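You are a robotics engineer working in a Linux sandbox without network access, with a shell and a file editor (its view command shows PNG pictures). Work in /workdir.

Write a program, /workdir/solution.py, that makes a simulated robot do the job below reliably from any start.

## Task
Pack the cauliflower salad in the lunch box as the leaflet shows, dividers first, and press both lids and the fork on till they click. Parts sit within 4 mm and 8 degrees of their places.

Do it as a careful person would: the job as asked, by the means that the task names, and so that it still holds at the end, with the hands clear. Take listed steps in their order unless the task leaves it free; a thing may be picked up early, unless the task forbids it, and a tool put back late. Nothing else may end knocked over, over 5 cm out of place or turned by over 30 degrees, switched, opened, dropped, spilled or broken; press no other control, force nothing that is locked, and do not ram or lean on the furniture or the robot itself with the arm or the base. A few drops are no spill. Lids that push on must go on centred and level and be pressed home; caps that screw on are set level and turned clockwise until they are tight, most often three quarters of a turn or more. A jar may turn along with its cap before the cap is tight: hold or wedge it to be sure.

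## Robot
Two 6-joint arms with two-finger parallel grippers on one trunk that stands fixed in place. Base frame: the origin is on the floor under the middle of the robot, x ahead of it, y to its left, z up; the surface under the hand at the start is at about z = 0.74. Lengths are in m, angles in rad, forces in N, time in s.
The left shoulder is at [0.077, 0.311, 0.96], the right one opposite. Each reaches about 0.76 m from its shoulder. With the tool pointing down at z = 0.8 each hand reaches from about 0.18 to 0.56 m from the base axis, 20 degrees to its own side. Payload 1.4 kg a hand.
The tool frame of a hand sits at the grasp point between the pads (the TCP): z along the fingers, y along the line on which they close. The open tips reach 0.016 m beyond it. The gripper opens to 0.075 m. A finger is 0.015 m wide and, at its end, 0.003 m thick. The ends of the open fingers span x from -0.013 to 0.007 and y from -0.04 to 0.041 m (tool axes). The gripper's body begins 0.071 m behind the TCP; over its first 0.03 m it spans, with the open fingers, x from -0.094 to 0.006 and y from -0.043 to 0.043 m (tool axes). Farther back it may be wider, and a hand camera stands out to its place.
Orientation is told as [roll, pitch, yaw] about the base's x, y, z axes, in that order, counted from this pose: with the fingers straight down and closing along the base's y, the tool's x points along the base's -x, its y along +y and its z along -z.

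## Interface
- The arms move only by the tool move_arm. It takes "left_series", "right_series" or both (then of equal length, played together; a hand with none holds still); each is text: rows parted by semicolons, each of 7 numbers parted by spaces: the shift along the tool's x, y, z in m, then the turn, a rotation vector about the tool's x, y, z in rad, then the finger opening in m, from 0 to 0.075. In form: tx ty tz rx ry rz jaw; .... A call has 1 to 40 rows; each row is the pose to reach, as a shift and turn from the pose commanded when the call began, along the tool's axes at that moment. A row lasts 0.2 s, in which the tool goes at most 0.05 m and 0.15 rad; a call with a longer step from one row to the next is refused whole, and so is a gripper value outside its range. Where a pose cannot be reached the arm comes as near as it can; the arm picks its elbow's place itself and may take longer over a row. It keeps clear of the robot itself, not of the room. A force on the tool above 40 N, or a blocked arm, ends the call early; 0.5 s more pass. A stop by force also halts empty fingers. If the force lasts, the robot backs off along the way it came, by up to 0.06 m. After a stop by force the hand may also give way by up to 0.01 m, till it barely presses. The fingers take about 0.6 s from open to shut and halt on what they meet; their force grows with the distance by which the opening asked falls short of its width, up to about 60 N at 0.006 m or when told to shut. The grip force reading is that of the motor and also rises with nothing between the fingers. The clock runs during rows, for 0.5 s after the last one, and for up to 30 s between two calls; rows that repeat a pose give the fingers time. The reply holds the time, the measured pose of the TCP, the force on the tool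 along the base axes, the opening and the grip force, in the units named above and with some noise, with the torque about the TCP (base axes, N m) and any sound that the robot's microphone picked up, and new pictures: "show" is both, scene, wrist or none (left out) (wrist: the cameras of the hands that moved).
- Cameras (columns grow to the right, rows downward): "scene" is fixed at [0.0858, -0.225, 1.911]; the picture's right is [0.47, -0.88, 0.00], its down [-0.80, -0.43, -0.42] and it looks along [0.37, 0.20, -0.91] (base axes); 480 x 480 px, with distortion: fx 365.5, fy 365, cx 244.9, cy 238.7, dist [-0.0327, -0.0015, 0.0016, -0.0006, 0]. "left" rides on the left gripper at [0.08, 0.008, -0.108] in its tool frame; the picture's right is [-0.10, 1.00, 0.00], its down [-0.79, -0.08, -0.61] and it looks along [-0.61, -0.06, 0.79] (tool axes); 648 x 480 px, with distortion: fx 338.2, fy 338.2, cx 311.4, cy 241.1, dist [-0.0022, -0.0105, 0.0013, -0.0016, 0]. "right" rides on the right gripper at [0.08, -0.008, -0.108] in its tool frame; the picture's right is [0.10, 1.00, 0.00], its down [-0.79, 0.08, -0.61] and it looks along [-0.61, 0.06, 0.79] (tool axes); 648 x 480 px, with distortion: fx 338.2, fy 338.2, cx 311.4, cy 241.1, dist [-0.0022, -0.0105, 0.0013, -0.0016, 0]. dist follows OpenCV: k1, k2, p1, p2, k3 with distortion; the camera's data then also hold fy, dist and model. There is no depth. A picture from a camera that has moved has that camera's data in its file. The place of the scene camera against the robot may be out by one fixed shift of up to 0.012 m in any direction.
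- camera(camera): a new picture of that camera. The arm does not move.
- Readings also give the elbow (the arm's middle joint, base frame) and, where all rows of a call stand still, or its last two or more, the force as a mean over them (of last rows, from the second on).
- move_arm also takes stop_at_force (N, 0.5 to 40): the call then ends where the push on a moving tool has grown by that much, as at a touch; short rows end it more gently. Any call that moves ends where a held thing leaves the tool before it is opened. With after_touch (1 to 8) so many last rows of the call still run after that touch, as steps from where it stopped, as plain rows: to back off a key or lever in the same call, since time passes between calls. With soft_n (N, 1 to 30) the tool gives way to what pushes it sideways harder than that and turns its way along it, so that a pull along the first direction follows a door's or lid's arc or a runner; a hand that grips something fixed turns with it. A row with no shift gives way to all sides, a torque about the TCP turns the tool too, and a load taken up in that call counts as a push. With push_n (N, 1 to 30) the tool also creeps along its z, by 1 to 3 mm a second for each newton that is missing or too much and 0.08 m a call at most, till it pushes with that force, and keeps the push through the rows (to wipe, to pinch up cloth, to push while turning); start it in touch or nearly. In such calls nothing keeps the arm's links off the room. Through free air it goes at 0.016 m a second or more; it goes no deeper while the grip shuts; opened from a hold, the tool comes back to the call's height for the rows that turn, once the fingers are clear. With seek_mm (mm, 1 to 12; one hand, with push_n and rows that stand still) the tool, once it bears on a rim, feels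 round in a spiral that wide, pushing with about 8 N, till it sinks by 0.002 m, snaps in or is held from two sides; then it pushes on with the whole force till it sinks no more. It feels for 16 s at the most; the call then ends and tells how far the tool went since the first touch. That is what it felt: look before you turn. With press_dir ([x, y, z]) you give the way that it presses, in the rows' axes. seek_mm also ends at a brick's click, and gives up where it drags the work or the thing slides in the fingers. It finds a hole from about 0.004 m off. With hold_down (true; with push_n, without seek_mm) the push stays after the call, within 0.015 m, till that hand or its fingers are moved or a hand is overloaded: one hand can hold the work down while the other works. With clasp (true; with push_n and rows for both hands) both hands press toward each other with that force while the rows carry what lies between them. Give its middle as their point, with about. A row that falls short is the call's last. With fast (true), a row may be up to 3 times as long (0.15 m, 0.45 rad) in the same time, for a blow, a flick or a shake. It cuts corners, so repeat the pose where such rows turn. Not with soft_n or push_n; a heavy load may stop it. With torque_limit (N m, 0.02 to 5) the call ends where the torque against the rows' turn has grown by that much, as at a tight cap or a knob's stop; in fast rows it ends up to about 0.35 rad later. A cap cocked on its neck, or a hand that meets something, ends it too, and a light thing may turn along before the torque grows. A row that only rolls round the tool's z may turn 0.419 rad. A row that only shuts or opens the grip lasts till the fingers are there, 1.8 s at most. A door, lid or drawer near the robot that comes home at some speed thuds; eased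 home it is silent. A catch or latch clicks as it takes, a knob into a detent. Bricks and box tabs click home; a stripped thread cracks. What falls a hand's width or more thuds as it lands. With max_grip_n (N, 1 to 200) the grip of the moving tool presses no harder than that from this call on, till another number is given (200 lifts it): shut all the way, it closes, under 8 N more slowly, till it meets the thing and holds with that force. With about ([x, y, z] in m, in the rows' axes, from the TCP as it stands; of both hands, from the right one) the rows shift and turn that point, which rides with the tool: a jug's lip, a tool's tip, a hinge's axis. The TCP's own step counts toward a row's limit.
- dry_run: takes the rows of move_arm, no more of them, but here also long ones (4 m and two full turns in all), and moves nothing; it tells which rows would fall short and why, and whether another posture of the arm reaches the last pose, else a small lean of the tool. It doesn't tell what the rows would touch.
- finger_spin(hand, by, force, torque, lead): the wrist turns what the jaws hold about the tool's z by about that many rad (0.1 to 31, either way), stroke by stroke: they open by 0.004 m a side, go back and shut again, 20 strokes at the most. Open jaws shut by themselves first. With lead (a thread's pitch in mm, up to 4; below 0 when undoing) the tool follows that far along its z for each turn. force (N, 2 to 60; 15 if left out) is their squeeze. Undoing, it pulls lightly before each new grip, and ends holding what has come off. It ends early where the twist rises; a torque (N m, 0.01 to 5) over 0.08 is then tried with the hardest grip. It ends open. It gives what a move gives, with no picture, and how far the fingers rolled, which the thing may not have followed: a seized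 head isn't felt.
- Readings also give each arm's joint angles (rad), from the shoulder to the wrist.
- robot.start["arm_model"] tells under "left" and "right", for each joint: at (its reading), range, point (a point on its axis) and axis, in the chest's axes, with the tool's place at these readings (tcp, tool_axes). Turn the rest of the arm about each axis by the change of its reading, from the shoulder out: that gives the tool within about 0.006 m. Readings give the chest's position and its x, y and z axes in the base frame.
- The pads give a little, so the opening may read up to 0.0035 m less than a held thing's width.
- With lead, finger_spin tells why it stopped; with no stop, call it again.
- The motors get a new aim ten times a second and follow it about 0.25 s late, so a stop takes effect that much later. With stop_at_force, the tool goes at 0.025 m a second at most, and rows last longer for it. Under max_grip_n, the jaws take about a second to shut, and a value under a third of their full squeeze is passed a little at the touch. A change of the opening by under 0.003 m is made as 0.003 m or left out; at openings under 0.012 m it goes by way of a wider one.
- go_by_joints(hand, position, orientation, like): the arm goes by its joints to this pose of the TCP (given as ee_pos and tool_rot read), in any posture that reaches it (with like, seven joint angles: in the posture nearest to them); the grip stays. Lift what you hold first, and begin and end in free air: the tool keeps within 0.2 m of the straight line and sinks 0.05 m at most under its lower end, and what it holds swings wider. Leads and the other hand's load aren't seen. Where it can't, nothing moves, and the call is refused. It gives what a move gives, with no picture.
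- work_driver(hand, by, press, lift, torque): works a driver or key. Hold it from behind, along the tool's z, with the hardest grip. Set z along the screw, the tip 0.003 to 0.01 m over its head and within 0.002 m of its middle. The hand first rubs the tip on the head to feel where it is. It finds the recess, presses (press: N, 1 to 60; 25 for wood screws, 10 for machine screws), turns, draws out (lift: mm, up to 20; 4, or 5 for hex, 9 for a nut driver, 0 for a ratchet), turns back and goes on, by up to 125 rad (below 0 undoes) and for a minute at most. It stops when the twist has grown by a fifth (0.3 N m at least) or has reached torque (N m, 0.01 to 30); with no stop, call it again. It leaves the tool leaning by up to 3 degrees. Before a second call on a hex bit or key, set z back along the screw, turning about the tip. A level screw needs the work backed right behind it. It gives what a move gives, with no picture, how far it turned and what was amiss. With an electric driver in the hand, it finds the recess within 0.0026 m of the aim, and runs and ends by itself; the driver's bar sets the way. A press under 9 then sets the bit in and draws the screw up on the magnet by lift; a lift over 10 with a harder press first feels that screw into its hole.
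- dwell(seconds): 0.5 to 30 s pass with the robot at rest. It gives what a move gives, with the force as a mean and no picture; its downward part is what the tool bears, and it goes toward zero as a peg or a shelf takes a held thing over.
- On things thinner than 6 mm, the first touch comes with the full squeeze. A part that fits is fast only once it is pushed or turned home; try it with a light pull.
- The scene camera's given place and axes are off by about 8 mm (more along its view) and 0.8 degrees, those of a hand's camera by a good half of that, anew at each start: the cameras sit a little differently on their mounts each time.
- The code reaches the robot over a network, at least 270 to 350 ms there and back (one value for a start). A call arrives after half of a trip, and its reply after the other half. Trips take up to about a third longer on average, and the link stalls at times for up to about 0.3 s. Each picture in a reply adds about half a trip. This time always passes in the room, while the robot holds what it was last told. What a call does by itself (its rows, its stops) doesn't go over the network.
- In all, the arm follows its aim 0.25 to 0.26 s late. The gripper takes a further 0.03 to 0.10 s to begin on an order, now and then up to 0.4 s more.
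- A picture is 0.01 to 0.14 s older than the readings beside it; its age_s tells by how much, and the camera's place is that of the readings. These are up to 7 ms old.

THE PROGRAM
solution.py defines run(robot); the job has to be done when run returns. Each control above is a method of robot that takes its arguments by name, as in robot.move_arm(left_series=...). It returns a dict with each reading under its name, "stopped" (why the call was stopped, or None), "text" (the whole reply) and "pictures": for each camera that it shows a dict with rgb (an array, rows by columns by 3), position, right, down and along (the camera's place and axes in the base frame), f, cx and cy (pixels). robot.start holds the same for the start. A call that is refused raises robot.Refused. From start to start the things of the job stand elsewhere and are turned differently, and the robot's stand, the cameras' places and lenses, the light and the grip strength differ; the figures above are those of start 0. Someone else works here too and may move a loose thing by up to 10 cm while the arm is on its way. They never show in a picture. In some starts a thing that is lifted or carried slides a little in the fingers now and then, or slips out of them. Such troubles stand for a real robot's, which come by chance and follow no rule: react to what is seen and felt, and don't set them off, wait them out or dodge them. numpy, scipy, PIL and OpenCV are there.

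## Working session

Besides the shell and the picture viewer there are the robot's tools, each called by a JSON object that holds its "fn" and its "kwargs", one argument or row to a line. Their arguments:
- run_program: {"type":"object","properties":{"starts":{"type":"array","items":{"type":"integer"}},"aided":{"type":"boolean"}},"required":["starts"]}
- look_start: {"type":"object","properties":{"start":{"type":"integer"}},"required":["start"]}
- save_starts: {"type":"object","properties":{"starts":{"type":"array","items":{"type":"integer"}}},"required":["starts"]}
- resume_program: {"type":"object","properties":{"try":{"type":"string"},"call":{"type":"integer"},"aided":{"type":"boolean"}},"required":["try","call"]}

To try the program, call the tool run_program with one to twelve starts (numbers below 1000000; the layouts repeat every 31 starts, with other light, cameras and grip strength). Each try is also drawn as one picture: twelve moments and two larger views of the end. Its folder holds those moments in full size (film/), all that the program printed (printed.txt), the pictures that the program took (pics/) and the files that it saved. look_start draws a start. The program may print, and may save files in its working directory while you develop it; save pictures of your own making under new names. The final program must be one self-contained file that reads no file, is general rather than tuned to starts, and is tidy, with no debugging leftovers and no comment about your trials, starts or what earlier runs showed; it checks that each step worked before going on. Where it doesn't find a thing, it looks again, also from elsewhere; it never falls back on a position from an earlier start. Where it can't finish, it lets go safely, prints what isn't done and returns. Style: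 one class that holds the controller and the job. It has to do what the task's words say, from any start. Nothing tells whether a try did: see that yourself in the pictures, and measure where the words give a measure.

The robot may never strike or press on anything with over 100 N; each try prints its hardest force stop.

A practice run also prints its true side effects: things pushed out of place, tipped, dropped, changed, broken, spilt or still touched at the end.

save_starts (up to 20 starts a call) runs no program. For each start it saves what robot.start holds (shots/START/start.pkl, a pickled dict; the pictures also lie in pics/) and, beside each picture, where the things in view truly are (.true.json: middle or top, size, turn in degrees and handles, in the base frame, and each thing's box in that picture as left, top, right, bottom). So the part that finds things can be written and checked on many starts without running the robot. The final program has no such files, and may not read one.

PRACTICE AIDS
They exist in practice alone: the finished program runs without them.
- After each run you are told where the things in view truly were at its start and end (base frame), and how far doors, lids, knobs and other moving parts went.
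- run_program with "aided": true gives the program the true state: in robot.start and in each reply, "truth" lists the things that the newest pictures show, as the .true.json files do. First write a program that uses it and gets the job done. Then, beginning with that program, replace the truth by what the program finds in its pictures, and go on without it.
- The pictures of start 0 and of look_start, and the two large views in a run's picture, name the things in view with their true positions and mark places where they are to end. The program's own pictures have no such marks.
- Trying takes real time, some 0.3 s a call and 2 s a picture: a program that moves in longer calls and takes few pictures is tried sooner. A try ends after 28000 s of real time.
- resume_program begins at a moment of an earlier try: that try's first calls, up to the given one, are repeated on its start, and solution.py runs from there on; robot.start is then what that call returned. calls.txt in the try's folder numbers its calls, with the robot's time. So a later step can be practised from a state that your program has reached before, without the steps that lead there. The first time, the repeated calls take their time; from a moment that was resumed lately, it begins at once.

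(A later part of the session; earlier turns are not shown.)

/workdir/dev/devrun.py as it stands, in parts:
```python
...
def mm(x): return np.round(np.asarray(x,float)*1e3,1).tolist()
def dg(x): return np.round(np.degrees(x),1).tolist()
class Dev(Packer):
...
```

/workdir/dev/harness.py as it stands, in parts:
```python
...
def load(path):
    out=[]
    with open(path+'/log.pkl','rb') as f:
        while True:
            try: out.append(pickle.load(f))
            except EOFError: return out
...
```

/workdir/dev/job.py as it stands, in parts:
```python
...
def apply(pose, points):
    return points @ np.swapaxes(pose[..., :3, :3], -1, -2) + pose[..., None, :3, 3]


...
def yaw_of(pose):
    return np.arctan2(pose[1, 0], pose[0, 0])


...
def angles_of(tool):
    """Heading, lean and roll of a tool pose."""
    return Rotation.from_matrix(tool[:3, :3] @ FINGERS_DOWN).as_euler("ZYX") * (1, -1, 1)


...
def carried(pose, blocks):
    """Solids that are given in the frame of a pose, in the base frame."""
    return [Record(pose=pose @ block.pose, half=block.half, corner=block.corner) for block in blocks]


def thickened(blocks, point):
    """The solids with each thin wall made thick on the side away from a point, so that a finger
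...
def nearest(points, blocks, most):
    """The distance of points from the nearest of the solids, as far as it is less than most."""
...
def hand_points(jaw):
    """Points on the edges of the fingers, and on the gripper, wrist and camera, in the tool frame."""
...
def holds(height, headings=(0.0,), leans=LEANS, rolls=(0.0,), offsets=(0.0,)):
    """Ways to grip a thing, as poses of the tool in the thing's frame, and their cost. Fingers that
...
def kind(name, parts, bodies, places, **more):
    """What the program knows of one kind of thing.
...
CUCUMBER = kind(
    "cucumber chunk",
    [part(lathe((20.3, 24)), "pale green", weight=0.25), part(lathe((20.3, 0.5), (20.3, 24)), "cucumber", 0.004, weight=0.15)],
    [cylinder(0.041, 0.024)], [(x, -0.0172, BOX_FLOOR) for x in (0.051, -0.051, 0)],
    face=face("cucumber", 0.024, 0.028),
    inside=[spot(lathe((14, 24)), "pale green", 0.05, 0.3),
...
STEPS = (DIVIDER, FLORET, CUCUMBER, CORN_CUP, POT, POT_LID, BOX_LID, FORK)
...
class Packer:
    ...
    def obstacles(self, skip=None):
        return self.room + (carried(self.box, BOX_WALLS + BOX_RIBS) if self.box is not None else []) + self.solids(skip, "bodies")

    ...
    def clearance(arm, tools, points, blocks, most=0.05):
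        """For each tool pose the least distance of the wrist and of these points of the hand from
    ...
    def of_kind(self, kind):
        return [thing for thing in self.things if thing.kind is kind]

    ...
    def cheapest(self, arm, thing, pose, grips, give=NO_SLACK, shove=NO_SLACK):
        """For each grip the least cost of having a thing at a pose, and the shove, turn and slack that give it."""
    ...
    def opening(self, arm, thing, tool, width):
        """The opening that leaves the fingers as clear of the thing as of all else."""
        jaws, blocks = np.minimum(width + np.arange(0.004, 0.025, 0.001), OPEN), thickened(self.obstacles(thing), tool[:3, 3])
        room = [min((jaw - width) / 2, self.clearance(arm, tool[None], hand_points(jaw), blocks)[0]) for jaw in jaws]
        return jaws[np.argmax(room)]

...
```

```bash
cd /workdir && cat dev/src/d_ctrl.py
```

```text
class Packer:
    """Drives the two arms and does the job."""

    def __init__(self, robot):
        self.robot = robot
        self.arms = [self.new_arm(side, robot.start) for side in ("left", "right")]
        self.left, self.right = self.arms
        self.box = None
        self.board = None
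        self.room = ROBOT_BODY
        self.things = []
        self.refuted = []
        self.sightings = []
        self.clicked = False

    # ------------------------------------------------------------------------------ moving

    @staticmethod
    def new_arm(side, reply):
        q, picture = read_joints(side, reply), reply["pictures"][side]
        axes = Rotation.from_matrix(np.c_[picture["right"], picture["down"], picture["along"]]).as_matrix()
        return Record(side=side, q=q, aim=q.copy(), lag=FRICTION_LAG.copy(), jaw=OPEN, width=OPEN, force=np.zeros(3),
                      mount=inverse(forward(side, q)) @ frame(axes, picture["position"]),
                      errors=USUAL_ERRORS.copy(), tips=None, greys=[], parked=False, held=None, grip=None, slipped=False)

    def other(self, arm):
        return self.left if arm is self.right else self.right

    @staticmethod
    def tool(arm):
        return true_tool(arm.side, arm.errors, arm.q)

    @staticmethod
    def joints(arm, tools):
        """The joint readings at which the tool truly has these poses."""
        q = backward(arm.side, inverse(stand_error(arm.side, arm.errors)) @ tools)
        return q - joint_errors(arm.errors, q - arm.errors[:6])

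    def reach(self, arm, tools):
        """How far each pose keeps the joints from their limits; negative where it is out of reach."""
        q = self.joints(arm, tools)
        room = np.minimum(q + FRICTION_LAG[0] - JOINT_LOW, JOINT_HIGH - q - FRICTION_LAG[1])
        return np.nan_to_num(room.min(-1), nan=-1.0) - 0.02

    def play(self, arm, aims, jaws, **options):
        """Sends commanded joint angles as rows and takes in the reply. Tells why it stopped, if it did."""
        rows, last = [], arm.aim
        for aim, jaw in zip(aims, np.broadcast_to(jaws, len(aims))):
            step = offset(forward(arm.side, aim), forward(arm.side, last))
            count = int(max(length(step[:3]) / 0.045, length(step[3:]) / 0.135)) + 1
            rows += [(last + (aim - last) * k / count, jaw) for k in range(1, count + 1)]
            last = aim
        for first in range(0, len(rows), 40):
            batch = rows[first:first + 40]
            steps = inverse(forward(arm.side, arm.aim)) @ forward(arm.side, np.array([aim for aim, _ in batch]))
            numbers = np.c_[offset(steps, np.eye(4)), [jaw for _, jaw in batch]]
            series = "; ".join(" ".join(f"{n:.6f}" for n in row) for row in numbers)
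            reply = self.robot.move_arm(**{arm.side + "_series": series}, **options)
            arm.aim, arm.jaw = batch[-1]
            self.take_in(arm, reply)
            if reply["stopped"] or "out of reach" in reply["text"]:
                self.hold_still(arm)
                return reply["stopped"] or "out of reach"
        return None

    def hold_still(self, arm):
        """After a call that fell short, makes the arm's present pose, or one a little higher, the commanded one."""
        for back in (0, 0.02, 0.06):
            arm.aim = np.clip(arm.motor - (0, back, 0, 0, 0, 0), JOINT_LOW + 0.01 + back, JOINT_HIGH - 0.01 - back)
            pose = forward(arm.side, arm.aim)
            heading, lean, roll = angles_of(pose).tolist()
            try:
                self.robot.go_by_joints(hand=arm.side, position=pose[:3, 3].tolist(), orientation=[roll, -lean, heading])
                break
            except self.robot.Refused:
                arm.aim = arm.motor
        self.take_in(arm, self.robot.dwell(seconds=0.5))

    def take_in(self, arm, reply):
        arm.motor = read_joints(arm.side, reply)
        arm.q = np.clip(arm.q, arm.motor - BACKLASH, arm.motor + BACKLASH)
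        arm.width = reply[arm.side + "_gripper_width"]
        arm.force = np.array(reply.get(arm.side + "_mean force", reply[arm.side + "_ft_force"]))
        self.clicked |= any(row.startswith("heard") and ("click" in row or "snap" in row) for row in reply["text"].split("\n"))
        if arm.held:
            pose = arm.held.pose = self.tool(arm) @ inverse(arm.grip)
            if arm.width < 0.4 * arm.held.kind.width:
                arm.held.pose = level(*pose[:2, 3], min(pose[2, 3], TABLE + BOX_SIZE[2] * self.in_box(pose[:3, 3])), yaw_of(pose))
                arm.held.sure, arm.held, arm.slipped = False, None, True

    def follow(self, arm, goals, **options):
        """Moves through joint angles, leading each joint by the lag that its friction causes."""
        aims, anchor, way, run = [], arm.q, np.zeros(6), np.zeros(6)
        lead = np.clip(arm.aim - arm.q, *(0.8 * arm.lag))
        for goal in goals:
            step = np.where(np.abs(goal - anchor) > 0.0006, goal - anchor, 0)
            run = np.where(step * way < 0, 0, run) + step
            way = np.where(step == 0, way, np.sign(step))
            wanted = np.where(way == 0, lead, np.where(way > 0, arm.lag[1], arm.lag[0]))
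            if not aims and np.abs(wanted - lead).max() > 0.01:
                aims.append(anchor + 0.1 * lead + 0.9 * wanted)
            lead, anchor = wanted, anchor + step
            aims.append(anchor + lead)
        stopped = self.play(arm, aims + aims[-1:] * 2, arm.jaw, **options)
        if not stopped:
            arm.q = np.where(np.abs(run) > 0.015, arm.motor - way * BACKLASH, arm.q)
        return stopped

    def drive(self, arm, path, **options):
        return self.follow(arm, self.joints(arm, path), **options)

    def fine_step(self, arm, goal, lever):
        """The best change of the joints toward a pose. A joint sticks and slips in a very small
        step, so each one either stays or makes a fair step, and the others make up for it."""
        full = np.nan_to_num(self.joints(arm, goal) - arm.q) * (self.reach(arm, goal) > -0.1)
        rows = jacobian(arm.side, arm.q + full / 2) * np.array([1, 1, 0.6, lever, lever, lever])[:, None]
        best, best_cost = np.zeros(6), length(rows @ full)
        for moving in grid(*[(0, 1)] * 6)[1:].astype(bool):
            step = np.zeros(6)
            step[moving] = np.linalg.lstsq(rows[:, moving], rows @ full, rcond=None)[0]
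            scatter = np.where(np.abs(step) < 0.015, 0.003, 0.0015) * moving
            cost = np.hypot(length(rows @ (full - step)), np.linalg.norm(rows * scatter))
            if cost < best_cost and np.abs(step[moving]).min() > 0.004:
                best, best_cost = step, cost
        return best

    def creep(self, arm, goal, lever=0.07, free=True, **options):
        """A short, exact move at a steady pace; lever weighs turns against shifts. In free air it
        also learns the joints' lags. Tells whether anything was left to do; after a slip nothing is."""
        step = self.fine_step(arm, goal, lever)
        if arm.slipped or not step.any():
            return False
        count = int(np.abs(step).max() / 0.014) + 1
        stopped = self.follow(arm, arm.q + step * np.arange(1, count + 1)[:, None] / count, **options)
        if free and not stopped:
            for joint in np.nonzero(step)[0]:
                way, gain = int(step[joint] > 0), 0.6 if abs(step[joint]) > 0.015 else 0.25
                arm.lag[way, joint] += gain * np.clip(arm.aim[joint] - arm.q[joint] - arm.lag[way, joint], -0.01, 0.01)
        return True

    def settle(self, arm, goal, lever=0.07, free=True):
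        """Creeps till the tool is as near to the pose as it gets. Tells whether it moved at all."""
        steps = 0
        while steps < 4 and self.creep(arm, goal, lever, free):
            steps += 1
        return steps > 0

    def set_jaw(self, arm, jaw, **options):
        self.play(arm, [arm.aim] * 3, np.clip(jaw, 0, OPEN), **options)

    # ------------------------------------------------------------------------------ keeping clear

    def solids(self, skip, shape):
        return [block for thing in self.things if thing is not skip for block in carried(thing.pose, getattr(thing.kind, shape))]

    def obstacles(self, skip=None):
        return self.room + (carried(self.box, BOX_WALLS + BOX_RIBS) if self.box is not None else []) + self.solids(skip, "bodies")

    def screens(self, skip=None):
        return self.room + carried(self.box, BOX_WALLS + BOX_RIBS + BOX_SOCKETS) + self.solids(skip, "screens")

    @staticmethod
    def clearance(arm, tools, points, blocks, most=0.05):
        """For each tool pose the least distance of the wrist and of these points of the hand from
        the table and the solids. What is far from the fingers is less surely placed."""
        motor = wrist_motor(arm.side, tools)
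        world = np.concatenate([apply(tools, points), motor], -2)
        doubt = np.r_[0.004 * ramp(-points[:, 2], 0.03, 0.06), np.full(motor.shape[-2], 0.007)]
        least = np.minimum(world[..., 2] - TABLE, nearest(world, blocks, most + 0.007))
        return np.minimum((least - doubt).min(-1), most)

    def route(self, arm, goal, margin):
        """Tool poses to the goal that keep the hand and its load clear, by way of two corners if need be."""
        start = self.tool(arm)
        points = hand_points(max(arm.width, 0.02))
        if arm.held:
            points = np.vstack([points, apply(inverse(arm.grip), arm.held.kind.edges)])
        blocks = self.obstacles(arm.held)
        ends = np.array([start, goal])
        spare = self.clearance(arm, ends, points, blocks) - 0.002
        step, turn = (0.02, 0.07) if arm.held else (0.03, 0.09)
        detours = [[]]
        for back, rise in sorted(grid([0, 0.04, 0.08, 0.13, 0.2], [0, 0.03, 0.07]), key=length)[1:]:
            top, front = max(start[2, 3], goal[2, 3]) + rise, max(start[0, 3], goal[0, 3]) - back
            corners = [frame(end[:3, :3], (min(end[0, 3], front), end[1, 3], top)) for end in (start, goal)]
            detours += [corners, corners[:1], corners[1:]]
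        best, best_room = None, -np.inf
        for corners in detours:
            stops = [start] + corners + [goal]
            path = np.vstack([line(a, b, step, turn) for a, b in zip(stops, stops[1:])])
            if self.reach(arm, path).min() < -0.015 or np.abs(np.diff(self.joints(arm, path), axis=0)).max(initial=0) > 0.35:
                continue
            room = self.clearance(arm, path, points, blocks, margin + 0.005)
            need = np.minimum(margin, (spare + 0.15 * length(path[:, None, :3, 3] - ends[:, :3, 3])).min(1))
            if (room >= need).all():
                return path
            if (room >= np.minimum(need, need / 2)).all() and (room - need).min() > best_room:
                best, best_room = path, (room - need).min()
        return best

    def travel(self, arm, goal, margin=0.015):
        """Goes to a pose through free air, with the other arm out of the way. Tells whether it got there."""
        self.park(self.other(arm))
        path, arm.parked, arm.slipped = self.route(arm, goal, margin), False, False
        return path is not None and not self.drive(arm, path)

    def park(self, arm):
        """Takes the arm back to its side; a load stays level."""
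        sign = 1 if arm is self.left else -1
        for _ in range(3):
            if not arm.parked:
                lean, roll = angles_of(self.tool(arm))[1:] if arm.held else (0.25, 0.0)
                path = self.route(arm, frame(attitude(sign * 0.5, lean, roll), (0.31, sign * 0.46, 0.98)), 0.03)
                if path is None:
                    self.rise(arm, 0.03)
                else:
                    arm.parked = not self.drive(arm, path)

    @staticmethod
    def above(arm, tool, height):
        """Poses at these heights over a pose of the tool. Empty fingers first slide in their own plane,
        past what is between them."""
        across = tool[:3, 1]
        slant = np.zeros(3) if arm.held else across * (1, 1, 0) * across[2] / (across[2] ** 2 - 1)
        return frame(pos=np.multiply.outer(height, UP) + np.multiply.outer(np.minimum(height, 0.025), slant)) @ tool

    def rise(self, arm, height=HOVER):
        start = self.tool(arm)
        path = self.above(arm, start, line(start, raised(start, height), step=0.008)[:, 2, 3] - start[2, 3])
        path = path[np.logical_and.accumulate(self.reach(arm, path) > -0.02)]
        return len(path) > 0 and not self.drive(arm, path)

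    # ------------------------------------------------------------------------------ looking

    def look(self, arm):
        """A picture from the arm's camera, with its colours balanced on the gripper's grey."""
        picture = self.robot.camera(camera=arm.side)["pictures"][arm.side]
        view = Record(arm=arm, q=arm.q, pose=self.camera_pose(arm, arm.errors, arm.q), colours={},
                      image=picture["rgb"].astype(np.float32), centre=np.array([picture["cx"], picture["cy"]]),
                      focal=np.array([picture["f"], picture.get("fy", picture["f"])]),
                      dist=np.array(picture.get("dist", np.zeros(5))))
        gripper = gripper_mask(view, true_mount(arm.mount, arm.errors), arm.width)
        view.gripper = np.float32(cv2.dilate(gripper, disc(10 if arm.tips is None else 2)))
        if len(arm.greys) < 20:
            arm.greys.append(grey_of(view.image[cv2.erode(gripper, disc(20)) > 0]))
        gain = GRIPPER_GREY / np.mean(arm.greys, 0)
        view.ceiling = 255 * gain.min()
        view.image = np.float32(np.minimum(view.image * gain, view.ceiling))
        return view

    @staticmethod
    def camera_pose(arm, errors, q):
        return true_tool(arm.side, errors, q) @ true_mount(arm.mount, errors)

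    def viewpoints(self, arm, target, ranges, margin, rolls=(0.0,), depression=0.33):
        """Free tool poses from which the target shows in the part of the picture that the gripper leaves free."""
        bearing = np.arctan2(*(target - SHOULDER[arm.side])[1::-1])
        heading, lean, roll, far = grid(bearing + np.arange(-1.2, 1.21, 0.2), np.arange(-0.15, 0.8, 0.15), rolls, ranges).T
        mount = true_mount(arm.mount, arm.errors)
        aim = mount[:3, 3] + far[:, None] * (mount[:3, :3] @ unit(np.array([0, -depression, 1])))
        rot = attitude(heading, lean, roll)
        tools = frame(rot, target - np.einsum("nij,nj->ni", rot, aim))
        tools = tools[self.reach(arm, tools) > 0.03]
        return tools[self.clearance(arm, tools, hand_points(OPEN), self.obstacles(), margin + 0.01) > margin]

    def look_at(self, arm, target, far, lean, turn, margin=0.02):
        """Takes a picture of a place from about that far, with about that lean and turn of the hand."""
        tools = self.viewpoints(arm, target, far * np.array([1, 1.15, 1.35]), margin)
        heading = turn + 0.7 * np.arctan2(*(target - SHOULDER[arm.side])[1::-1])
        cost = [length((angles_of(tool)[:2] - (heading, lean)) * (0.5, 1))
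                + 4 * abs(length((tool @ arm.mount)[:3, 3] - target) - far) for tool in tools]
        for index in np.argsort(cost)[:6]:
            if self.travel(arm, tools[index], margin):
                return self.look(arm)
        return None

    # ------------------------------------------------------------------------------ calibration

    def find_box(self, view):
        """The box by this view alone, from the largest filled patches of its colour."""
        filled = cv2.morphologyEx((colour(view, "teal") > 0.5).astype(np.uint8), cv2.MORPH_CLOSE, disc(3))
        finds = []
        for pixels in blobs(cv2.morphologyEx(filled, cv2.MORPH_OPEN, disc(4)), 3000)[:2]:
            middle, _, degrees = cv2.minAreaRect(np.float32(on_height(view, pixels[::7], TABLE + 0.03)[:, :2]))
            yaw = (np.radians(degrees) + np.pi / 4) % (np.pi / 2) - np.pi / 4
            turns = (0, np.pi) if self.box is None else (np.pi * (self.box[0, 0] < 0),)
            finds += [self.fit_box(view, level(*middle, TABLE, yaw + turn)) for turn in turns]
        best = max(finds, key=lambda found: found.share, default=None)
        return best if best and best.share > 0.7 and best.seen > 0.4 else None

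    @staticmethod
    def fit_box(view, guess):
        spread = [0.02] * 3 + [0.07] * 3
        rough = fit([view], guess, [BOX_SHELL], spread, (60, 40, 25, 12, 6)).pose
        return fit([view], rough, [BOX_SHELL] + BOX_RINGS, spread, (5, 3, 3))

    def add_sighting(self, view, found):
        """Keeps where a camera saw the box, weighted by the fit and by the play of the joints. One
        that disagrees with the others shows that the box was moved, or else is thrown away."""
        play = jacobian(view.arm.side, view.q, found.pose[:3, 3]) * 0.0014
        weight = np.linalg.cholesky(np.linalg.inv(2 * np.linalg.inv(found.information) + play @ play.T)).T
        stay = self.sightings[-1].stay if self.sightings else 0
        sighting = Record(view=view, box=inverse(view.pose) @ found.pose, weight=weight, stay=stay, guess=found.pose)
        before = [arm.errors for arm in self.arms], self.box
        self.sightings.append(sighting)
        for _ in range(2):
            if self.solve_errors() < 6:
                return True
            (self.left.errors, self.right.errors), self.box = before
            sighting.stay += 1
        self.sightings.pop()
        return False

    def solve_errors(self):
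        """Finds the arms' errors that agree with all sightings of the box, which may have been moved
        between stays, and with the fingertips' places in the pictures. Tells the last misfit."""
        size = len(USUAL_ERRORS)
        firsts = {sighting.stay: sighting.guess for sighting in self.sightings}

        def misfits(x):
            out, stays = [], x[2 * size:].reshape(-1, 3)
            boxes = frame(about(2, stays[:, 2]), np.c_[stays[:, :2], np.full(len(stays), TABLE)])
            for arm, errors in zip(self.arms, x[:2 * size].reshape(2, -1)):
                own = [s for s in self.sightings if s.view.arm is arm]
                out.append((errors - USUAL_ERRORS) / ERROR_SPREAD)
                if own:
                    seen = self.camera_pose(arm, errors, np.array([s.view.q for s in own])) @ np.array([s.box for s in own])
                    gaps = offset(seen, boxes[[s.stay for s in own]])
                    for sighting, gap in zip(own, gaps):
                        sighting.misfit = sighting.weight @ gap
                        out.append(sighting.misfit)
                if arm.tips is not None:
                    tips = (FINGERTIP + (0, OPEN / 2, 0)) * np.array([[1, -1, 1], [1, 1, 1]])
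                    pixels = lens(own[0].view, apply(inverse(true_mount(arm.mount, errors)), tips))
                    out.append((pixels - arm.tips).ravel() / 0.4)
            return np.concatenate(out)

        start = np.r_[self.left.errors, self.right.errors, np.ravel([(*p[:2, 3], yaw_of(p)) for p in firsts.values()])]
        result = least_squares(misfits, start, loss="soft_l1", f_scale=3, x_scale=0.01, ftol=1e-4, max_nfev=25)
        self.left.errors, self.right.errors = result.x[:2 * size].reshape(2, -1)
        self.box = level(*result.x[-3:-1], TABLE, result.x[-1])
        for sighting in self.sightings:
            sighting.view.pose = self.camera_pose(sighting.view.arm, sighting.view.arm.errors, sighting.view.q)
        return np.abs(self.sightings[-1].misfit).max()

    def calibrate(self, arm, count=12):
        """Looks at the box from postures that differ as much as they can."""
        visited, views = [], []
        for _ in range(count + 6):
            margin = 0.06 if len(views) < 2 else 0.03
            tools = self.viewpoints(arm, self.box[:3, 3] + 0.025 * UP, (0.23, 0.27, 0.32), margin, (-0.45, -0.2, 0, 0.2, 0.45))
            q = self.joints(arm, tools)
            spread = length(q[:, None] - np.array(visited)).min(1) if views else -length(q - np.median(q, 0))
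            if visited and not views:
                spread[length(q[:, None] - np.array(visited)).min(1) < 0.3] = -np.inf
            visited.append(q[spread.argmax()])
            if not self.travel(arm, tools[spread.argmax()], margin):
                continue
            view = self.look(arm)
            found = self.fit_box(view, self.box)
            if found.share < 0.75 or found.seen < 0.4:
                found = self.find_box(view)
            if found and self.add_sighting(view, found):
                views.append(view)
            if len(views) == count:
                break
        arm.tips = fingertip_pixels(views)
        self.solve_errors()

    def locate_box(self):
        """First sight of the box, and a cautious guess at the leaflet behind it."""
        for y, lean in grid((-0.06, 0.06, -0.2), (0.3, 0.5, 0.12)):
            self.travel(self.right, frame(attitude(0.2, lean), (0.37, y, 1.0)))
            found = self.find_box(self.look(self.right))
            if found:
                x, y = found.pose[:2, 3]
                self.box = level(x, y, TABLE, yaw_of(found.pose))
                self.room = ROBOT_BODY + [solid(frame(about(1, 0.15), (x + 0.15, y, TABLE)), (0.1, 2.0, 0.6)),
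                                          solid(shift(x, y, TABLE), (1.0, 2.0, 0.05))]
                return
        raise RuntimeError("the lunch box was not found")
```

```bash
cd /workdir && cat dev/devrun.py && cat dev/src/e_find.py
```

```text
"""Development runner: logs against the truth and keeps checkpoints."""
from job import *
from harness import *
import glob
NAMES={'floret':'raw floret','corn cup':'sweet corn cup','fork':'picnic fork'}
def mm(x): return np.round(np.asarray(x,float)*1e3,1).tolist()
def dg(x): return np.round(np.degrees(x),1).tolist()
class Dev(Packer):
    quiet=True
    def say(s,*a): print(s.robot.n,*a,flush=True)
    def look(s,arm):
        v=super().look(arm);v.n=s.robot.n
        for t in s.robot.truth or []:
            if t['name']=='lunch box': s.tbox=t
        pickle.dump((s.robot.n,arm.side,v.pose,s.tool(arm),s.box,[(t.kind.name,t.pose,t.place,t is arm.held) for t in s.things],arm.grip if arm.held else None,arm.greys[:20],arm.width),open('views.pkl','ab'))
        return v
    def true(s,thing):
        T=[t for t in s.robot.truth or [] if t['name']==NAMES.get(thing.kind.name,thing.kind.name)]
        return min(T,key=lambda t:length(t['centre']-middle_of(thing))) if T else None
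    def err(s,thing):
        t=s.true(thing)
        return 'e%s t%d/%d'%(mm(middle_of(thing)-t['centre']),np.degrees(tilt_of(thing.pose)),t['tilt']) if t else ''
    def rel(s,thing):
        """estimated and true offset from the nearest place, in the box frame"""
        t=s.true(thing);P=min(thing.kind.places,key=lambda P:length((s.box@P)[:3,3]-thing.pose[:3,3]));m=P[:3,3]+UP*thing.kind.height/2
        e=apply(inverse(s.box),middle_of(thing)[None])[0]-m;o='est%s t%d'%(mm(e),np.degrees(tilt_of(thing.pose)))
        if t and hasattr(s,'tbox'): o+=' TRUE%s t%d'%(mm(about(2,-yaw_of(s.box))@(np.array(t['centre'])-s.tbox['centre']+(0,0,.025))-m),t['tilt'])
        return o
    def confirm(s,thing,views,*a):
        before=thing.pose;r=super().confirm(thing,views,*a);f=s.last_confirm
        s.say('  confirm',thing.kind.name[:8],len(views),'sc%.2f seen%.2f'%(f.score,f.seen),'d',mm(f.pose[:3,3]-before[:3,3]),s.rel(thing) if s.in_box(middle_of(thing)) else s.err(thing));return r
    def follow_box(s,view):
        if s.covered(): s.say('  covered');return False
        b=s.box;r=super().follow_box(view);f=s.last_box
        if not s.quiet or not r: s.say('  box sh%.2f seen%.2f'%(f.share,f.seen),'d',mm(f.pose[:3,3]-b[:3,3]),dg(yaw_of(f.pose)-yaw_of(b)),'z',mm(f.pose[2,3]-TABLE),'e',mm(f.pose[:2,3]-s.tbox['centre'][:2]) if hasattr(s,'tbox') else '')
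        return r
    def check_grip(s,arm,view):
        g=inverse(arm.grip);r=super().check_grip(arm,view);f=s.last_grip;d=offset(inverse(s.tool(arm))@f.pose,g)
        s.say('  grip sc%.2f seen%.2f'%(f.score,f.seen),'w',mm(arm.width),'d',mm(d[:3]),dg(d[3:]),s.err(arm.held));return r
    def lower(s,arm,goal,heights,lever):
        r=super().lower(arm,goal,heights,lever);d=offset(s.tool(arm),goal)
        s.say('  down',mm(d[:3]),dg(d[3:]),'att',np.round(np.degrees(angles_of(goal))).tolist(),'F',arm.force.round(0).tolist());return r
    def release(s,arm):
        t=arm.held
        if s.in_box(middle_of(t)): s.say('  let go',s.rel(t).split(' TRUE')[0],'F',arm.force.round(0).tolist())
        super().release(arm)
    def pick(s,thing,leg):
        s.say('PICK',thing.kind.name,thing.pose[:2,3].round(3),leg.arm.side,'cost%.1f'%leg.cost,'direct' if leg.spot is None else leg.spot[:2,3].round(2))
        r=super().pick(thing,leg)
        if not r: s.say('  PICK FAILED w',mm(leg.arm.width))
        return r
    def put(s,*a):
        r=super().put(*a)
        if not r: s.say('  PUT FAILED')
        return r
    def press(s,thing):
        s.say('PRESS',thing.kind.name);s.last_force=None;super().press(thing);s.say('  pressed',s.last_force,s.clicked)
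    def study(s,thing):
        s.say('STUDY',thing.kind.name,thing.pose[:2,3].round(3));super().study(thing);s.say('  studied',[round(float(f.score),2) for f in s.last_finds],s.err(thing))
    def inspect(s,things):
        s.say('INSPECT',len(things));return super().inspect(things)
    def survey(s):
        s.say('SURVEY');super().survey();s.say('  missing',[(k.name,s.missing(k)) for k in STEPS if s.missing(k)],'unsure',[t.kind.name for t in s.things if not t.sure])
    def admit(s,finds,least):
        n=len(s.things);super().admit(finds,least)
        if n>3 and finds: s.say('  admit',[(f.kind.name[:6],round(float(f.score),2)) for f in finds if f.score>.15],[(t.kind.name,s.err(t)) for t in s.things[n:]])
    def plan(s,thing,place):
        r=super().plan(thing,place)
        if r is None: s.say('NO PLAN',thing.kind.name,thing.pose[:3,3].round(3),dg(tilt_of(thing.pose)))
        return r
    def prepare(s):
        if s.box is None: super().prepare()
    def next_move(s,kind):
        s.save();return super().next_move(kind)
    def pack(s,kind):
        s.save();super().pack(kind);s.say('DONE',kind.name)
    def save(s):
        pickle.dump({k:v for k,v in s.__dict__.items() if k not in('robot','drops','stage') and not k.startswith(('last_','all_'))},open('ck%d.pkl'%s.robot.n,'wb'))
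    @classmethod
    def resume(cls,robot,run,n):
        s=cls.__new__(cls);s.__dict__.update(pickle.load(open('/workdir/runs/%s/ck%d.pkl'%(run,n),'rb')));s.robot=Rec(robot);s.robot.n=n
        for t in s.things: t.kind=[k for k in STEPS if k.name==t.kind.name][0]
        s.clicked=False;s.refuted=[([k for k in STEPS if k.name==a.name][0],b) for a,b in getattr(s,'refuted',[])]
        for a in s.arms: a.slipped=False
        for t in s.things: t.doubted=getattr(t,'doubted',False)
        if run.startswith('013'):
            s.room=ROBOT_BODY+carried(s.board,[BOARD,LEAFLET,WALL])+s.room[5:]
            for t in s.of_kind(DIVIDER): t.pose,t.fast=s.seat(DIVIDER,t.place),True
        return s
class Drop(Dev):
    """Practice only: opens the fingers at chosen moments. drops: {kind name: [stage or None for each carry]}"""
    drops={};stage=None
    def fumble(s,arm):
        s.say('*** DROP',arm.held.kind.name,s.stage,arm.held.pose[:3,3].round(3));s.stage=None
        Packer.play(s,arm,[arm.aim]*3,min(OPEN,arm.width+.012));Packer.play(s,arm,[arm.aim]*6,0.0)
    def pick(s,thing,leg):
        r=super().pick(thing,leg);todo=s.drops.get(thing.kind.name)
        s.stage=todo.pop(0) if r and todo else None
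        if s.stage=='rise': s.fumble(leg.arm);return False
        return r
    def drive(s,arm,path,**o):
        if arm.held and isinstance(s.stage,float):
            super().drive(arm,path[:int(len(path)*s.stage)+1]);s.fumble(arm);return 'lost'
        return super().drive(arm,path,**o)
    def line_up(s,arm,goal,entry,lever):
        if arm.held and s.stage=='hover': s.fumble(arm)
        if arm.held and s.stage=='half': s.creep(arm,raised(goal,.035),lever);s.fumble(arm)
        super().line_up(arm,goal,entry,lever)
def whole(robot,p=None):
    p=p or Dev(Rec(robot));t=time.time();c=time.process_time()
    p.work();p.say('END',int(time.time()-t),int(time.process_time()-c))

    # ------------------------------------------------------------------------------ finding the things

    def find_board(self, views):
        """Finds the cutting board, and by it the table's edges, the leaflet and the wall."""
        x, y = self.box[:2, 3]
        for guess in patches(views, BOARD_FACE, (x - 0.02, y + 0.24), (x + 0.15, y + 0.45), 2):
            found = fit(views, guess, [BOARD_TOP], [0.02, 0.02, 0.002, 0.003, 0.003, 0.02], (40, 25, 12, 6, 4))
            if found.share > 0.5:
                self.board = level(*found.pose[:2, 3], TABLE, yaw_of(found.pose))
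                self.room = ROBOT_BODY + carried(self.board, [BOARD, LEAFLET, WALL])
                return True
        return False

    def ground(self, points):
        """The height of what is under points, and their distance from the step at the board's edge."""
        step = distance(points * (1, 1, 0), solid(shift(z=-1 - TABLE) @ self.board, (*2 * BOARD.half[:2], 2)))
        return TABLE + np.where(step < 0, 2 * BOARD.half[2], BOX_FLOOR * self.in_box(points)), np.abs(step)

    def in_box(self, points, margin=0.0):
        return (np.abs((points - self.box[:3, 3]) @ self.box[:3, :2]) < np.array(BOX_SIZE[:2]) / 2 + margin).all(-1)

    def covered(self):
        """Whether the lid lies loose on the box and hides it."""
        return any(not lid.fast and self.in_box(lid.pose[:3, 3], 0.05) and not any(lid is arm.held for arm in self.arms)
                   for lid in self.of_kind(BOX_LID))

    @staticmethod
    def match(kind, guess, views, spread, widths, screens, spots=1, hand=None):
        """Fits a thing to the views and scores the fit by its outline and by the colours of so many
        spots. For a thing in the hand, the spread is given in the axes of that tool pose."""
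        parts, axes = (kind.parts, np.eye(3)) if hand is None else (kind.held_parts, hand[:3, :3])
        found = fit(views[:4], guess, parts, spread, widths, screens, axes)
        fills = [filling(views, found.pose, area, screens) for area in kind.inside[:spots]]
        found.fills = fills
        found.score = found.share * float(ramp(found.seen, 0.1, 0.3)) * np.prod(fills)
        found.sure = found.score > 0.5 and min(fills) > 0.85 and tilt_of(found.pose) < 0.06
        return found

    def examine(self, kind, guess, views, screens, lift=0.0):
        """Fits a thing near a rough pose, in each of the ways in which it may lie there, on the ground or
        on something that lifts it."""
        middle = apply(guess, UP[None] * kind.height / 2)[0]
        views = sorted([view for view in views if in_view(view, middle + UP * kind.height / 2)],
                       key=lambda view: length(view.pose[:3, 3] - middle))
        floor, step = self.ground(middle)
        upright = level(*middle[:2], guess[2, 3] if lift else floor + (0.005 if kind is DIVIDER else 0), yaw_of(guess))
        firm, loose = (0.002, 0.003, 1.0), (0.005, 0.15, 0.94)      # spread in height and tilt, and credit
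        tries = [(upright @ level(0, 0, 0, turn), *(loose if lift else firm)) for turn in ((0, np.pi) if kind is FORK else (0,))]
        if tilt_of(guess) > 0.06 or guess[2, 3] > upright[2, 3] + 0.004:
            tries.append((guess, *loose))
        at_edge = len(kind.turns) > 2 and step < 0.03
        if at_edge:
            outward = np.round(np.arctan2(*(middle - self.board[:3, 3])[1::-1]) / (np.pi / 2)) * np.pi / 2
            tries += [(level(*middle[:2], 2 * (TABLE + BOARD.half[2]) - floor), *firm),
                      (level(*middle[:2], TABLE + 0.006, outward) @ frame(about(1, 0.25)), 0.005, 0.2, 0.94)]
        plain = len(tries)
        if kind.tipped:
            tilt, height = kind.tipped
            tries += [(raised(upright, height) @ frame(about(2, turn) @ about(1, tilt)) @ shift(z=-0.6 * kind.height),
                       0.003 + lift / 10, 0.15, 0.9) for turn in ROUND[::3]]
        finds = []
        for pose, rise, tilt, credit in tries:
            spread = [0.01, 0.01, rise, tilt, tilt, max(1e-3 if len(kind.turns) > 2 else 0.1, tilt * (tilt > 0.1))]
            widths = (40, 25, 16, 10, 7, 6) if kind is BOX_LID and credit < 1 else (16, 10, 7, 6)
            found = self.match(kind, pose, views, spread, widths, screens, len(kind.inside))
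            support = self.ground(apply(found.pose, ring(0.008, 0)))[0].max()
            found.score *= 0.6 if at_edge and credit == 1 and abs(found.pose[2, 3] - support) > 0.005 else credit
            finds.append(found)
            if found.score > 0.88 or len(finds) == plain + 1 and max(each.score for each in finds) < 0.1:
                break
        self.last_finds = finds
        return max(finds, key=lambda found: found.score)

    def detect(self, views, middle, extent, least):
        """Adds the missing things that the views show around a point. By the box they may lie on top of something."""
        low = np.maximum(middle[:2] - extent, self.board[:2, 3] + TABLE_LOW)
        high = np.minimum(middle[:2] + extent, self.board[:2, 3] + TABLE_HIGH)
        self.admit(self.candidates(views, low, high, 0.0), least)
        low, high = np.maximum(low, self.box[:2, 3] - (0.13, 0.17)), np.minimum(high, self.box[:2, 3] + (0.13, 0.17))
        self.admit([found for lift in (0.016, 0.032, 0.048, 0.064) for found in self.candidates(views, low, high, lift)], 0.45)

    def candidates(self, views, low, high, lift):
        """Fits of the missing kinds of things within these bounds. Those that have misled before count less."""
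        screens, finds = self.screens(), []
        for kind in filter(self.missing, STEPS) if (high - low > 0.01).all() else ():
            for guess in patches(views, kind.face, low, high, len(kind.places) + 5, lift):
                if distance(guess[:3, 3] + 0.02 * UP, carried(self.board, [LEAFLET])[0]) > 0.01:
                    found = self.examine(kind, guess, views, screens, lift)
                    found.kind = kind
                    found.score *= 0.6 ** sum(other is kind and length(place - found.pose[:3, 3]) < 0.03
                                              for other, place in self.refuted)
                    finds.append(found)
        self.all_finds = finds
        return finds

    def admit(self, finds, least):
        """Takes the best of the fits for things, unless they lie within something else."""
        for found in sorted(finds, key=lambda found: (found.kind is not BOX_LID, -found.score)):
            kind, foot = found.kind, found.pose[:3, 3]
            thing = Record(kind=kind, pose=found.pose, sure=found.sure, place=None, fast=False, doubted=False, tries=0)
            clash = (any(length(middle_of(thing) - middle_of(other)) < 0.025 for other in self.things)
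                     or kind is DIVIDER and nearest(foot[None], self.solids(None, "bodies"), 0.01)[0] < 0
                     or kind is BOX_LID and self.in_box(foot, 0.06) and foot[2] < TABLE + 0.015)
            if found.score > least and not clash and self.missing(kind):
                self.things.append(thing)

    def of_kind(self, kind):
        return [thing for thing in self.things if thing.kind is kind]

    def missing(self, kind):
        return len(kind.places) - len(self.of_kind(kind))

    def survey(self):
        """Looks over the whole table, from other sides too as long as something is missing."""
        for turn, lean, ahead in ((0, 0.1, 0), (0.6, 0.25, 0.04), (-0.6, 0.0, -0.03)):
            views = []
            for arm, targets in ((self.left, ((-0.12, 0.1), (0.1, 0.2), (0.1, 0.44), (-0.1, 0.48), (-0.1, 0.27))),
                                 (self.right, ((0.06, -0.35), (-0.11, -0.3), (-0.13, -0.05), (0.02, -0.03)))):
                for x, y in targets:
                    views.append(self.look_at(arm, self.box[:3, 3] + (x + ahead, y, 0), 0.28, lean, turn))
            views = [view for view in views if view]
            if self.board is not None or self.find_board(views):
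                self.things = [thing for thing in self.things if thing.place is not None]
                self.detect(views, self.box[:3, 3], 1.0, 0.3)
                if not any(self.missing(kind) for kind in STEPS):
                    return
        if self.board is None:
            raise RuntimeError("the cutting board was not found")

    def follow_box(self, view):
        """Takes the box to be where this view shows it, with all that is in it. Tells whether it is shown."""
        if self.covered():
            return False
        guess = level(*self.box[:2, 3], TABLE, yaw_of(self.box))
        lid = next((thing for thing in self.of_kind(BOX_LID) if thing.fast), None)
        if view.arm.held and view.arm.held.kind is BOX_LID:
            view = cleared(view)
        slots = [FILLED_SLOTS[thing.place] for thing in self.of_kind(DIVIDER) if thing.fast]
        found = fit([view], guess, SHUT_BOX if lid else [BOX_SHELL] + BOX_RINGS + slots,
                    [0.003, 0.003, 0.001, 0.003, 0.003, 0.01], (14, 8, 4, 3), self.solids(lid, "screens"))
        self.last_box = found
        if found.share < 0.4 or found.visible < 24:
            return False
        self.move_box(found.pose)
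        return True

    def move_box(self, pose):
        for thing in self.things:
            if self.in_box(middle_of(thing)) and not any(thing is arm.held for arm in self.arms):
                thing.pose = pose @ inverse(self.box) @ thing.pose
        self.box = pose

    def recover_box(self, arm):
        """Finds the box anew from farther off."""
        for turn, lean in ((0, 0.1), (0.5, 0.3), (-0.5, 0.0)):
            view = self.look_at(arm, self.box[:3, 3], 0.3, lean, turn)
            found = view and not self.follow_box(view) and self.find_box(view)
            if found:
                self.move_box(level(*found.pose[:2, 3], TABLE, yaw_of(found.pose)))
            if view and self.follow_box(view):
                return
        raise RuntimeError("the lunch box was lost from sight")

    def confirm(self, thing, views, tilt=0.003):
        """Corrects the pose of a thing by views that should show it. Tells whether they do."""
        tilt = max(tilt, 0.05 * (tilt_of(thing.pose) > 0.06))
        spread = [0.006, 0.006, 0.0015 + 0.01 * tilt, tilt, tilt, 1e-3 if len(thing.kind.turns) > 2 else 0.05]
        found = self.match(thing.kind, thing.pose, views, spread, (20, 12, 6, 4), self.screens(thing))
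        self.last_confirm = found
        if found.score > 0.25:
            thing.pose = found.pose
        return found.score > 0.25

    def look_around(self, point):
        """Close views of a place from three sides. In the box they are steep, and lined up on the box."""
        arm = min(self.arms, key=lambda arm: length(point - SHOULDER[arm.side]))
        boxed, views = self.in_box(point) and not self.covered(), []
        for turn, lean in ((-0.7, 0.1), (0.0, -0.1), (0.7, 0.1)) if boxed else ((-0.9, 0.6), (0.0, 0.1), (0.9, 0.6)):
            view = self.look_at(arm, point, 0.21, lean, turn)
            if view and (not boxed or self.follow_box(view)):
                view.box = self.box
                views.append(view)
        for view in views:
            view.pose = self.box @ inverse(view.box) @ view.pose
        if boxed and not views:
            self.recover_box(arm)
        return views

    def study(self, thing):
        """Looks closely at a thing that was not seen well; if it is gone, around there and then over the whole table."""
        views = self.look_around(middle_of(thing))
        found = self.examine(thing.kind, thing.pose, views, self.screens(thing))
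        if found.score > 0.3:
            thing.pose, thing.sure = found.pose, True
            return
        self.things = [other for other in self.things if other is not thing]
        if thing.doubted:
            self.refuted.append((thing.kind, thing.pose[:3, 3]))
        self.detect(views, middle_of(thing), 0.11, 0.5)
        if self.missing(thing.kind):
            self.survey()
        for other in self.of_kind(thing.kind):
            if length(middle_of(other) - middle_of(thing)) < 0.01:
                other.sure = other.doubted = True
```

```bash
cd /workdir && ls runs/028_start37 | head -40 && cat dev/s77.py && cat > dev/s80.py <<'E'
import sys; sys.path.insert(0,'/workdir/dev')
from devrun import *
class R: pass
r=R(); r.start={}
import harness
p=Dev.__new__(Dev); p.__dict__.update(pickle.load(open('/workdir/runs/028_start37/ck467.pkl','rb')))
for t in p.things: t.kind=[k for k in STEPS if k.name==t.kind.name][0]
c=p.of_kind(CUCUMBER)[0]
print(p.box[:3,3],dg(yaw_of(p.box)))
for arm in p.arms:
  for idx in (0,1):
    seat=p.seat(CUCUMBER,idx)
    cost,var=p.cheapest(arm,c,seat,CUCUMBER.holds.poses,CUCUMBER.slack)
    for i in np.argsort(cost)[:3]:
        tool=seat@var[i]@CUCUMBER.holds.poses[i]
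        blocks=thickened(p.obstacles(c),tool[:3,3])
        cl=[p.clearance(arm,tool[None],hand_points(j),blocks)[0] for j in np.arange(.041,.062,.002)]
        up=carried(seat,CUCUMBER.bodies)
        own=[nearest(apply(tool,hand_points(j)),up,.01).min() for j in np.arange(.041,.062,.002)]
        print(arm.side,idx,'cost%.2f'%cost[i],np.round(np.degrees(angles_of(tool))),'z',mm(var[i][2,3]),'open',mm(p.opening(arm,c,tool,.041)),'\n   wall',mm(cl),'\n   own ',mm(own))
E
OMP_NUM_THREADS=1 python dev/s80.py
```

```text
calls.txt
ck129.pkl
ck154.pkl
ck183.pkl
ck207.pkl
ck232.pkl
ck266.pkl
ck284.pkl
ck319.pkl
ck343.pkl
ck365.pkl
ck394.pkl
ck437.pkl
ck443.pkl
ck467.pkl
ck514.pkl
ck537.pkl
ck574.pkl
ck594.pkl
ck616.pkl
ck664.pkl
ck714.pkl
ck746.pkl
ck769.pkl
film
film.png
log.pkl
pics
printed.txt
solution.py
views.pkl
"""plans for a floret displaced in the corner"""
from vw import *
S=pickle.load(open('/workdir/runs/%s/ck%s.pkl'%tuple(sys.argv[1:3]),'rb'));p=Packer.__new__(Packer);p.__dict__.update(S)
for t in p.things: t.kind=KIND[t.kind.name]
print(p.box[:2,3],[t.place for t in p.of_kind(FLORET)])
for idx in range(6):
  ts=[t for t in p.of_kind(FLORET) if t.place==idx]
  if not ts: continue
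  t=ts[0];keep=t.pose;sx,sy=np.sign(FLORET.places[idx][0,3]) or 1,1 if FLORET.places[idx][1,3]>.05 else -1;o=[]
  for d in ((3,0),(3,3),(5,4),(7.5,6)):
    t.pose=p.seat(FLORET,idx)@shift(sx*d[0]/1e3,sy*d[1]/1e3);t.place=None;t0=time.time();leg=p.plan(t,idx)
    if leg is None: o.append('%s NONE'%(d,));continue
    T=t.pose@leg.turn@leg.hold;cl=p.clearance(leg.arm,T[None],hand_points(.044),thickened(p.obstacles(t),T[:3,3]))[0]
    B=inverse(p.box)@T;ln=nearest(apply(T,grid([.001],np.arange(-.022,.022,.0005),[.015])),p.obstacles(t),.01).min();o.append('LINE%.1f h%.0f'%(ln*1e3,dg(angles_of(B))[0]))
    o.append('%s %s%s c%.1f sh%.0f f%.1f j%.0f %s'%(d,leg.arm.side[0],'>'*(leg.spot is not None),leg.cost,length(leg.turn[:3,3])*1e3,cl*1e3,p.opening(leg.arm,t,T,.04)*1e3,np.round(dg(angles_of(T))[1:]).astype(int).tolist()))
  print(idx,' | '.join(o),'t%.0f'%(time.time()-t0));t.pose=keep;t.place=idx
[ 0.5    -0.0268  0.7393] 0.9
left 0 cost1.90 [-80.  29.  13.] z 3.8 open 47.0 
   wall [4.3, 4.2, 4.2, 3.5, 2.5, 1.6, 0.6, -0.3, -1.3, -2.2, -3.2] 
   own  [-2.6, -1.7, -0.7, 0.2, 1.2, 2.2, 3.1, 4.1, 5.0, 6.0, 7.0]
left 0 cost2.70 [-81.  33.  13.] z 9.8 open 47.0 
   wall [6.2, 5.4, 4.4, 3.5, 2.5, 1.6, 0.6, -0.3, -1.3, -2.2, -3.2] 
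   own  [0.1, 0.3, 0.5, 0.8, 1.6, 2.5, 3.5, 4.5, 5.5, 6.5, 7.5]
left 0 cost3.94 [-82.  36.  14.] z 15.8 open 48.0 
   wall [5.7, 5.4, 4.4, 3.5, 2.5, 1.6, 0.6, -0.3, -1.3, -2.2, -3.2] 
   own  [2.1, 3.0, 4.0, 5.0, 6.0, 6.9, 7.8, 8.4, 9.1, 9.8, 10.0]
left 1 cost3.16 [-82.  33. -13.] z 9.8 open 47.0 
   wall [3.6, 3.5, 3.5, 3.0, 2.1, 1.1, 0.1, -0.8, -1.8, -2.8, -3.7] 
   own  [0.1, 0.3, 0.5, 0.8, 1.6, 2.5, 3.5, 4.5, 5.5, 6.5, 7.5]
left 1 cost3.36 [-83.  29. -12.] z 3.8 open 46.0 
   wall [2.7, 2.5, 2.4, 2.2, 1.8, 0.8, -0.2, -1.0, -1.7, -2.7, -3.6] 
   own  [-2.6, -1.7, -0.7, 0.2, 1.2, 2.2, 3.1, 4.1, 5.0, 6.0, 7.0]
left 1 cost3.53 [-69.  25. -12.] z 15.8 open 46.0 
   wall [2.9, 2.6, 2.3, 1.6, 0.6, -0.3, -1.0, -1.8, -2.8, -3.6, -4.3] 
   own  [2.5, 3.4, 4.4, 5.4, 6.3, 7.3, 8.3, 9.0, 9.7, 10.0, 10.0]
right 0 cost1.12 [ 94.  15. -11.] z 3.8 open 48.0 
   wall [5.1, 5.0, 4.6, 3.6, 2.6, 1.7, 0.7, -0.3, -1.3, -2.3, -3.3] 
   own  [-2.0, -1.3, -0.9, 0.1, 1.0, 2.0, 2.9, 3.9, 4.9, 5.8, 6.8]
right 0 cost1.19 [ 95.  19. -12.] z 3.8 open 48.0 
   wall [6.4, 5.4, 4.5, 3.5, 2.6, 1.6, 0.6, -0.4, -1.4, -2.3, -3.3] 
   own  [-2.1, -1.4, -0.7, 0.1, 1.1, 2.0, 3.0, 3.9, 4.9, 5.9, 6.8]
right 0 cost1.39 [ 95.  22. -12.] z 3.8 open 47.0 
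   wall [6.1, 5.2, 4.2, 3.2, 2.3, 1.4, 0.5, -0.4, -1.4, -2.4, -3.4] 
   own  [-2.2, -1.5, -0.6, 0.2, 1.1, 2.1, 3.0, 4.0, 5.0, 5.9, 6.9]
right 1 cost1.12 [88. 15. 11.] z 3.8 open 48.0 
   wall [5.1, 5.0, 4.6, 3.6, 2.6, 1.7, 0.7, -0.3, -1.3, -2.3, -3.3] 
   own  [-2.0, -1.3, -0.9, 0.1, 1.0, 2.0, 2.9, 3.9, 4.9, 5.8, 6.8]
right 1 cost1.19 [87. 19. 11.] z 3.8 open 48.0 
   wall [6.4, 5.4, 4.5, 3.5, 2.6, 1.6, 0.6, -0.4, -1.4, -2.3, -3.3] 
   own  [-2.1, -1.4, -0.7, 0.1, 1.1, 2.0, 3.0, 3.9, 4.9, 5.9, 6.8]
right 1 cost1.38 [87. 22. 12.] z 3.8 open 47.0 
   wall [6.1, 5.2, 4.2, 3.2, 2.3, 1.4, 0.5, -0.4, -1.4, -2.4, -3.4] 
   own  [-2.2, -1.5, -0.6, 0.2, 1.1, 2.1, 3.0, 4.0, 5.0, 5.9, 6.9]
```

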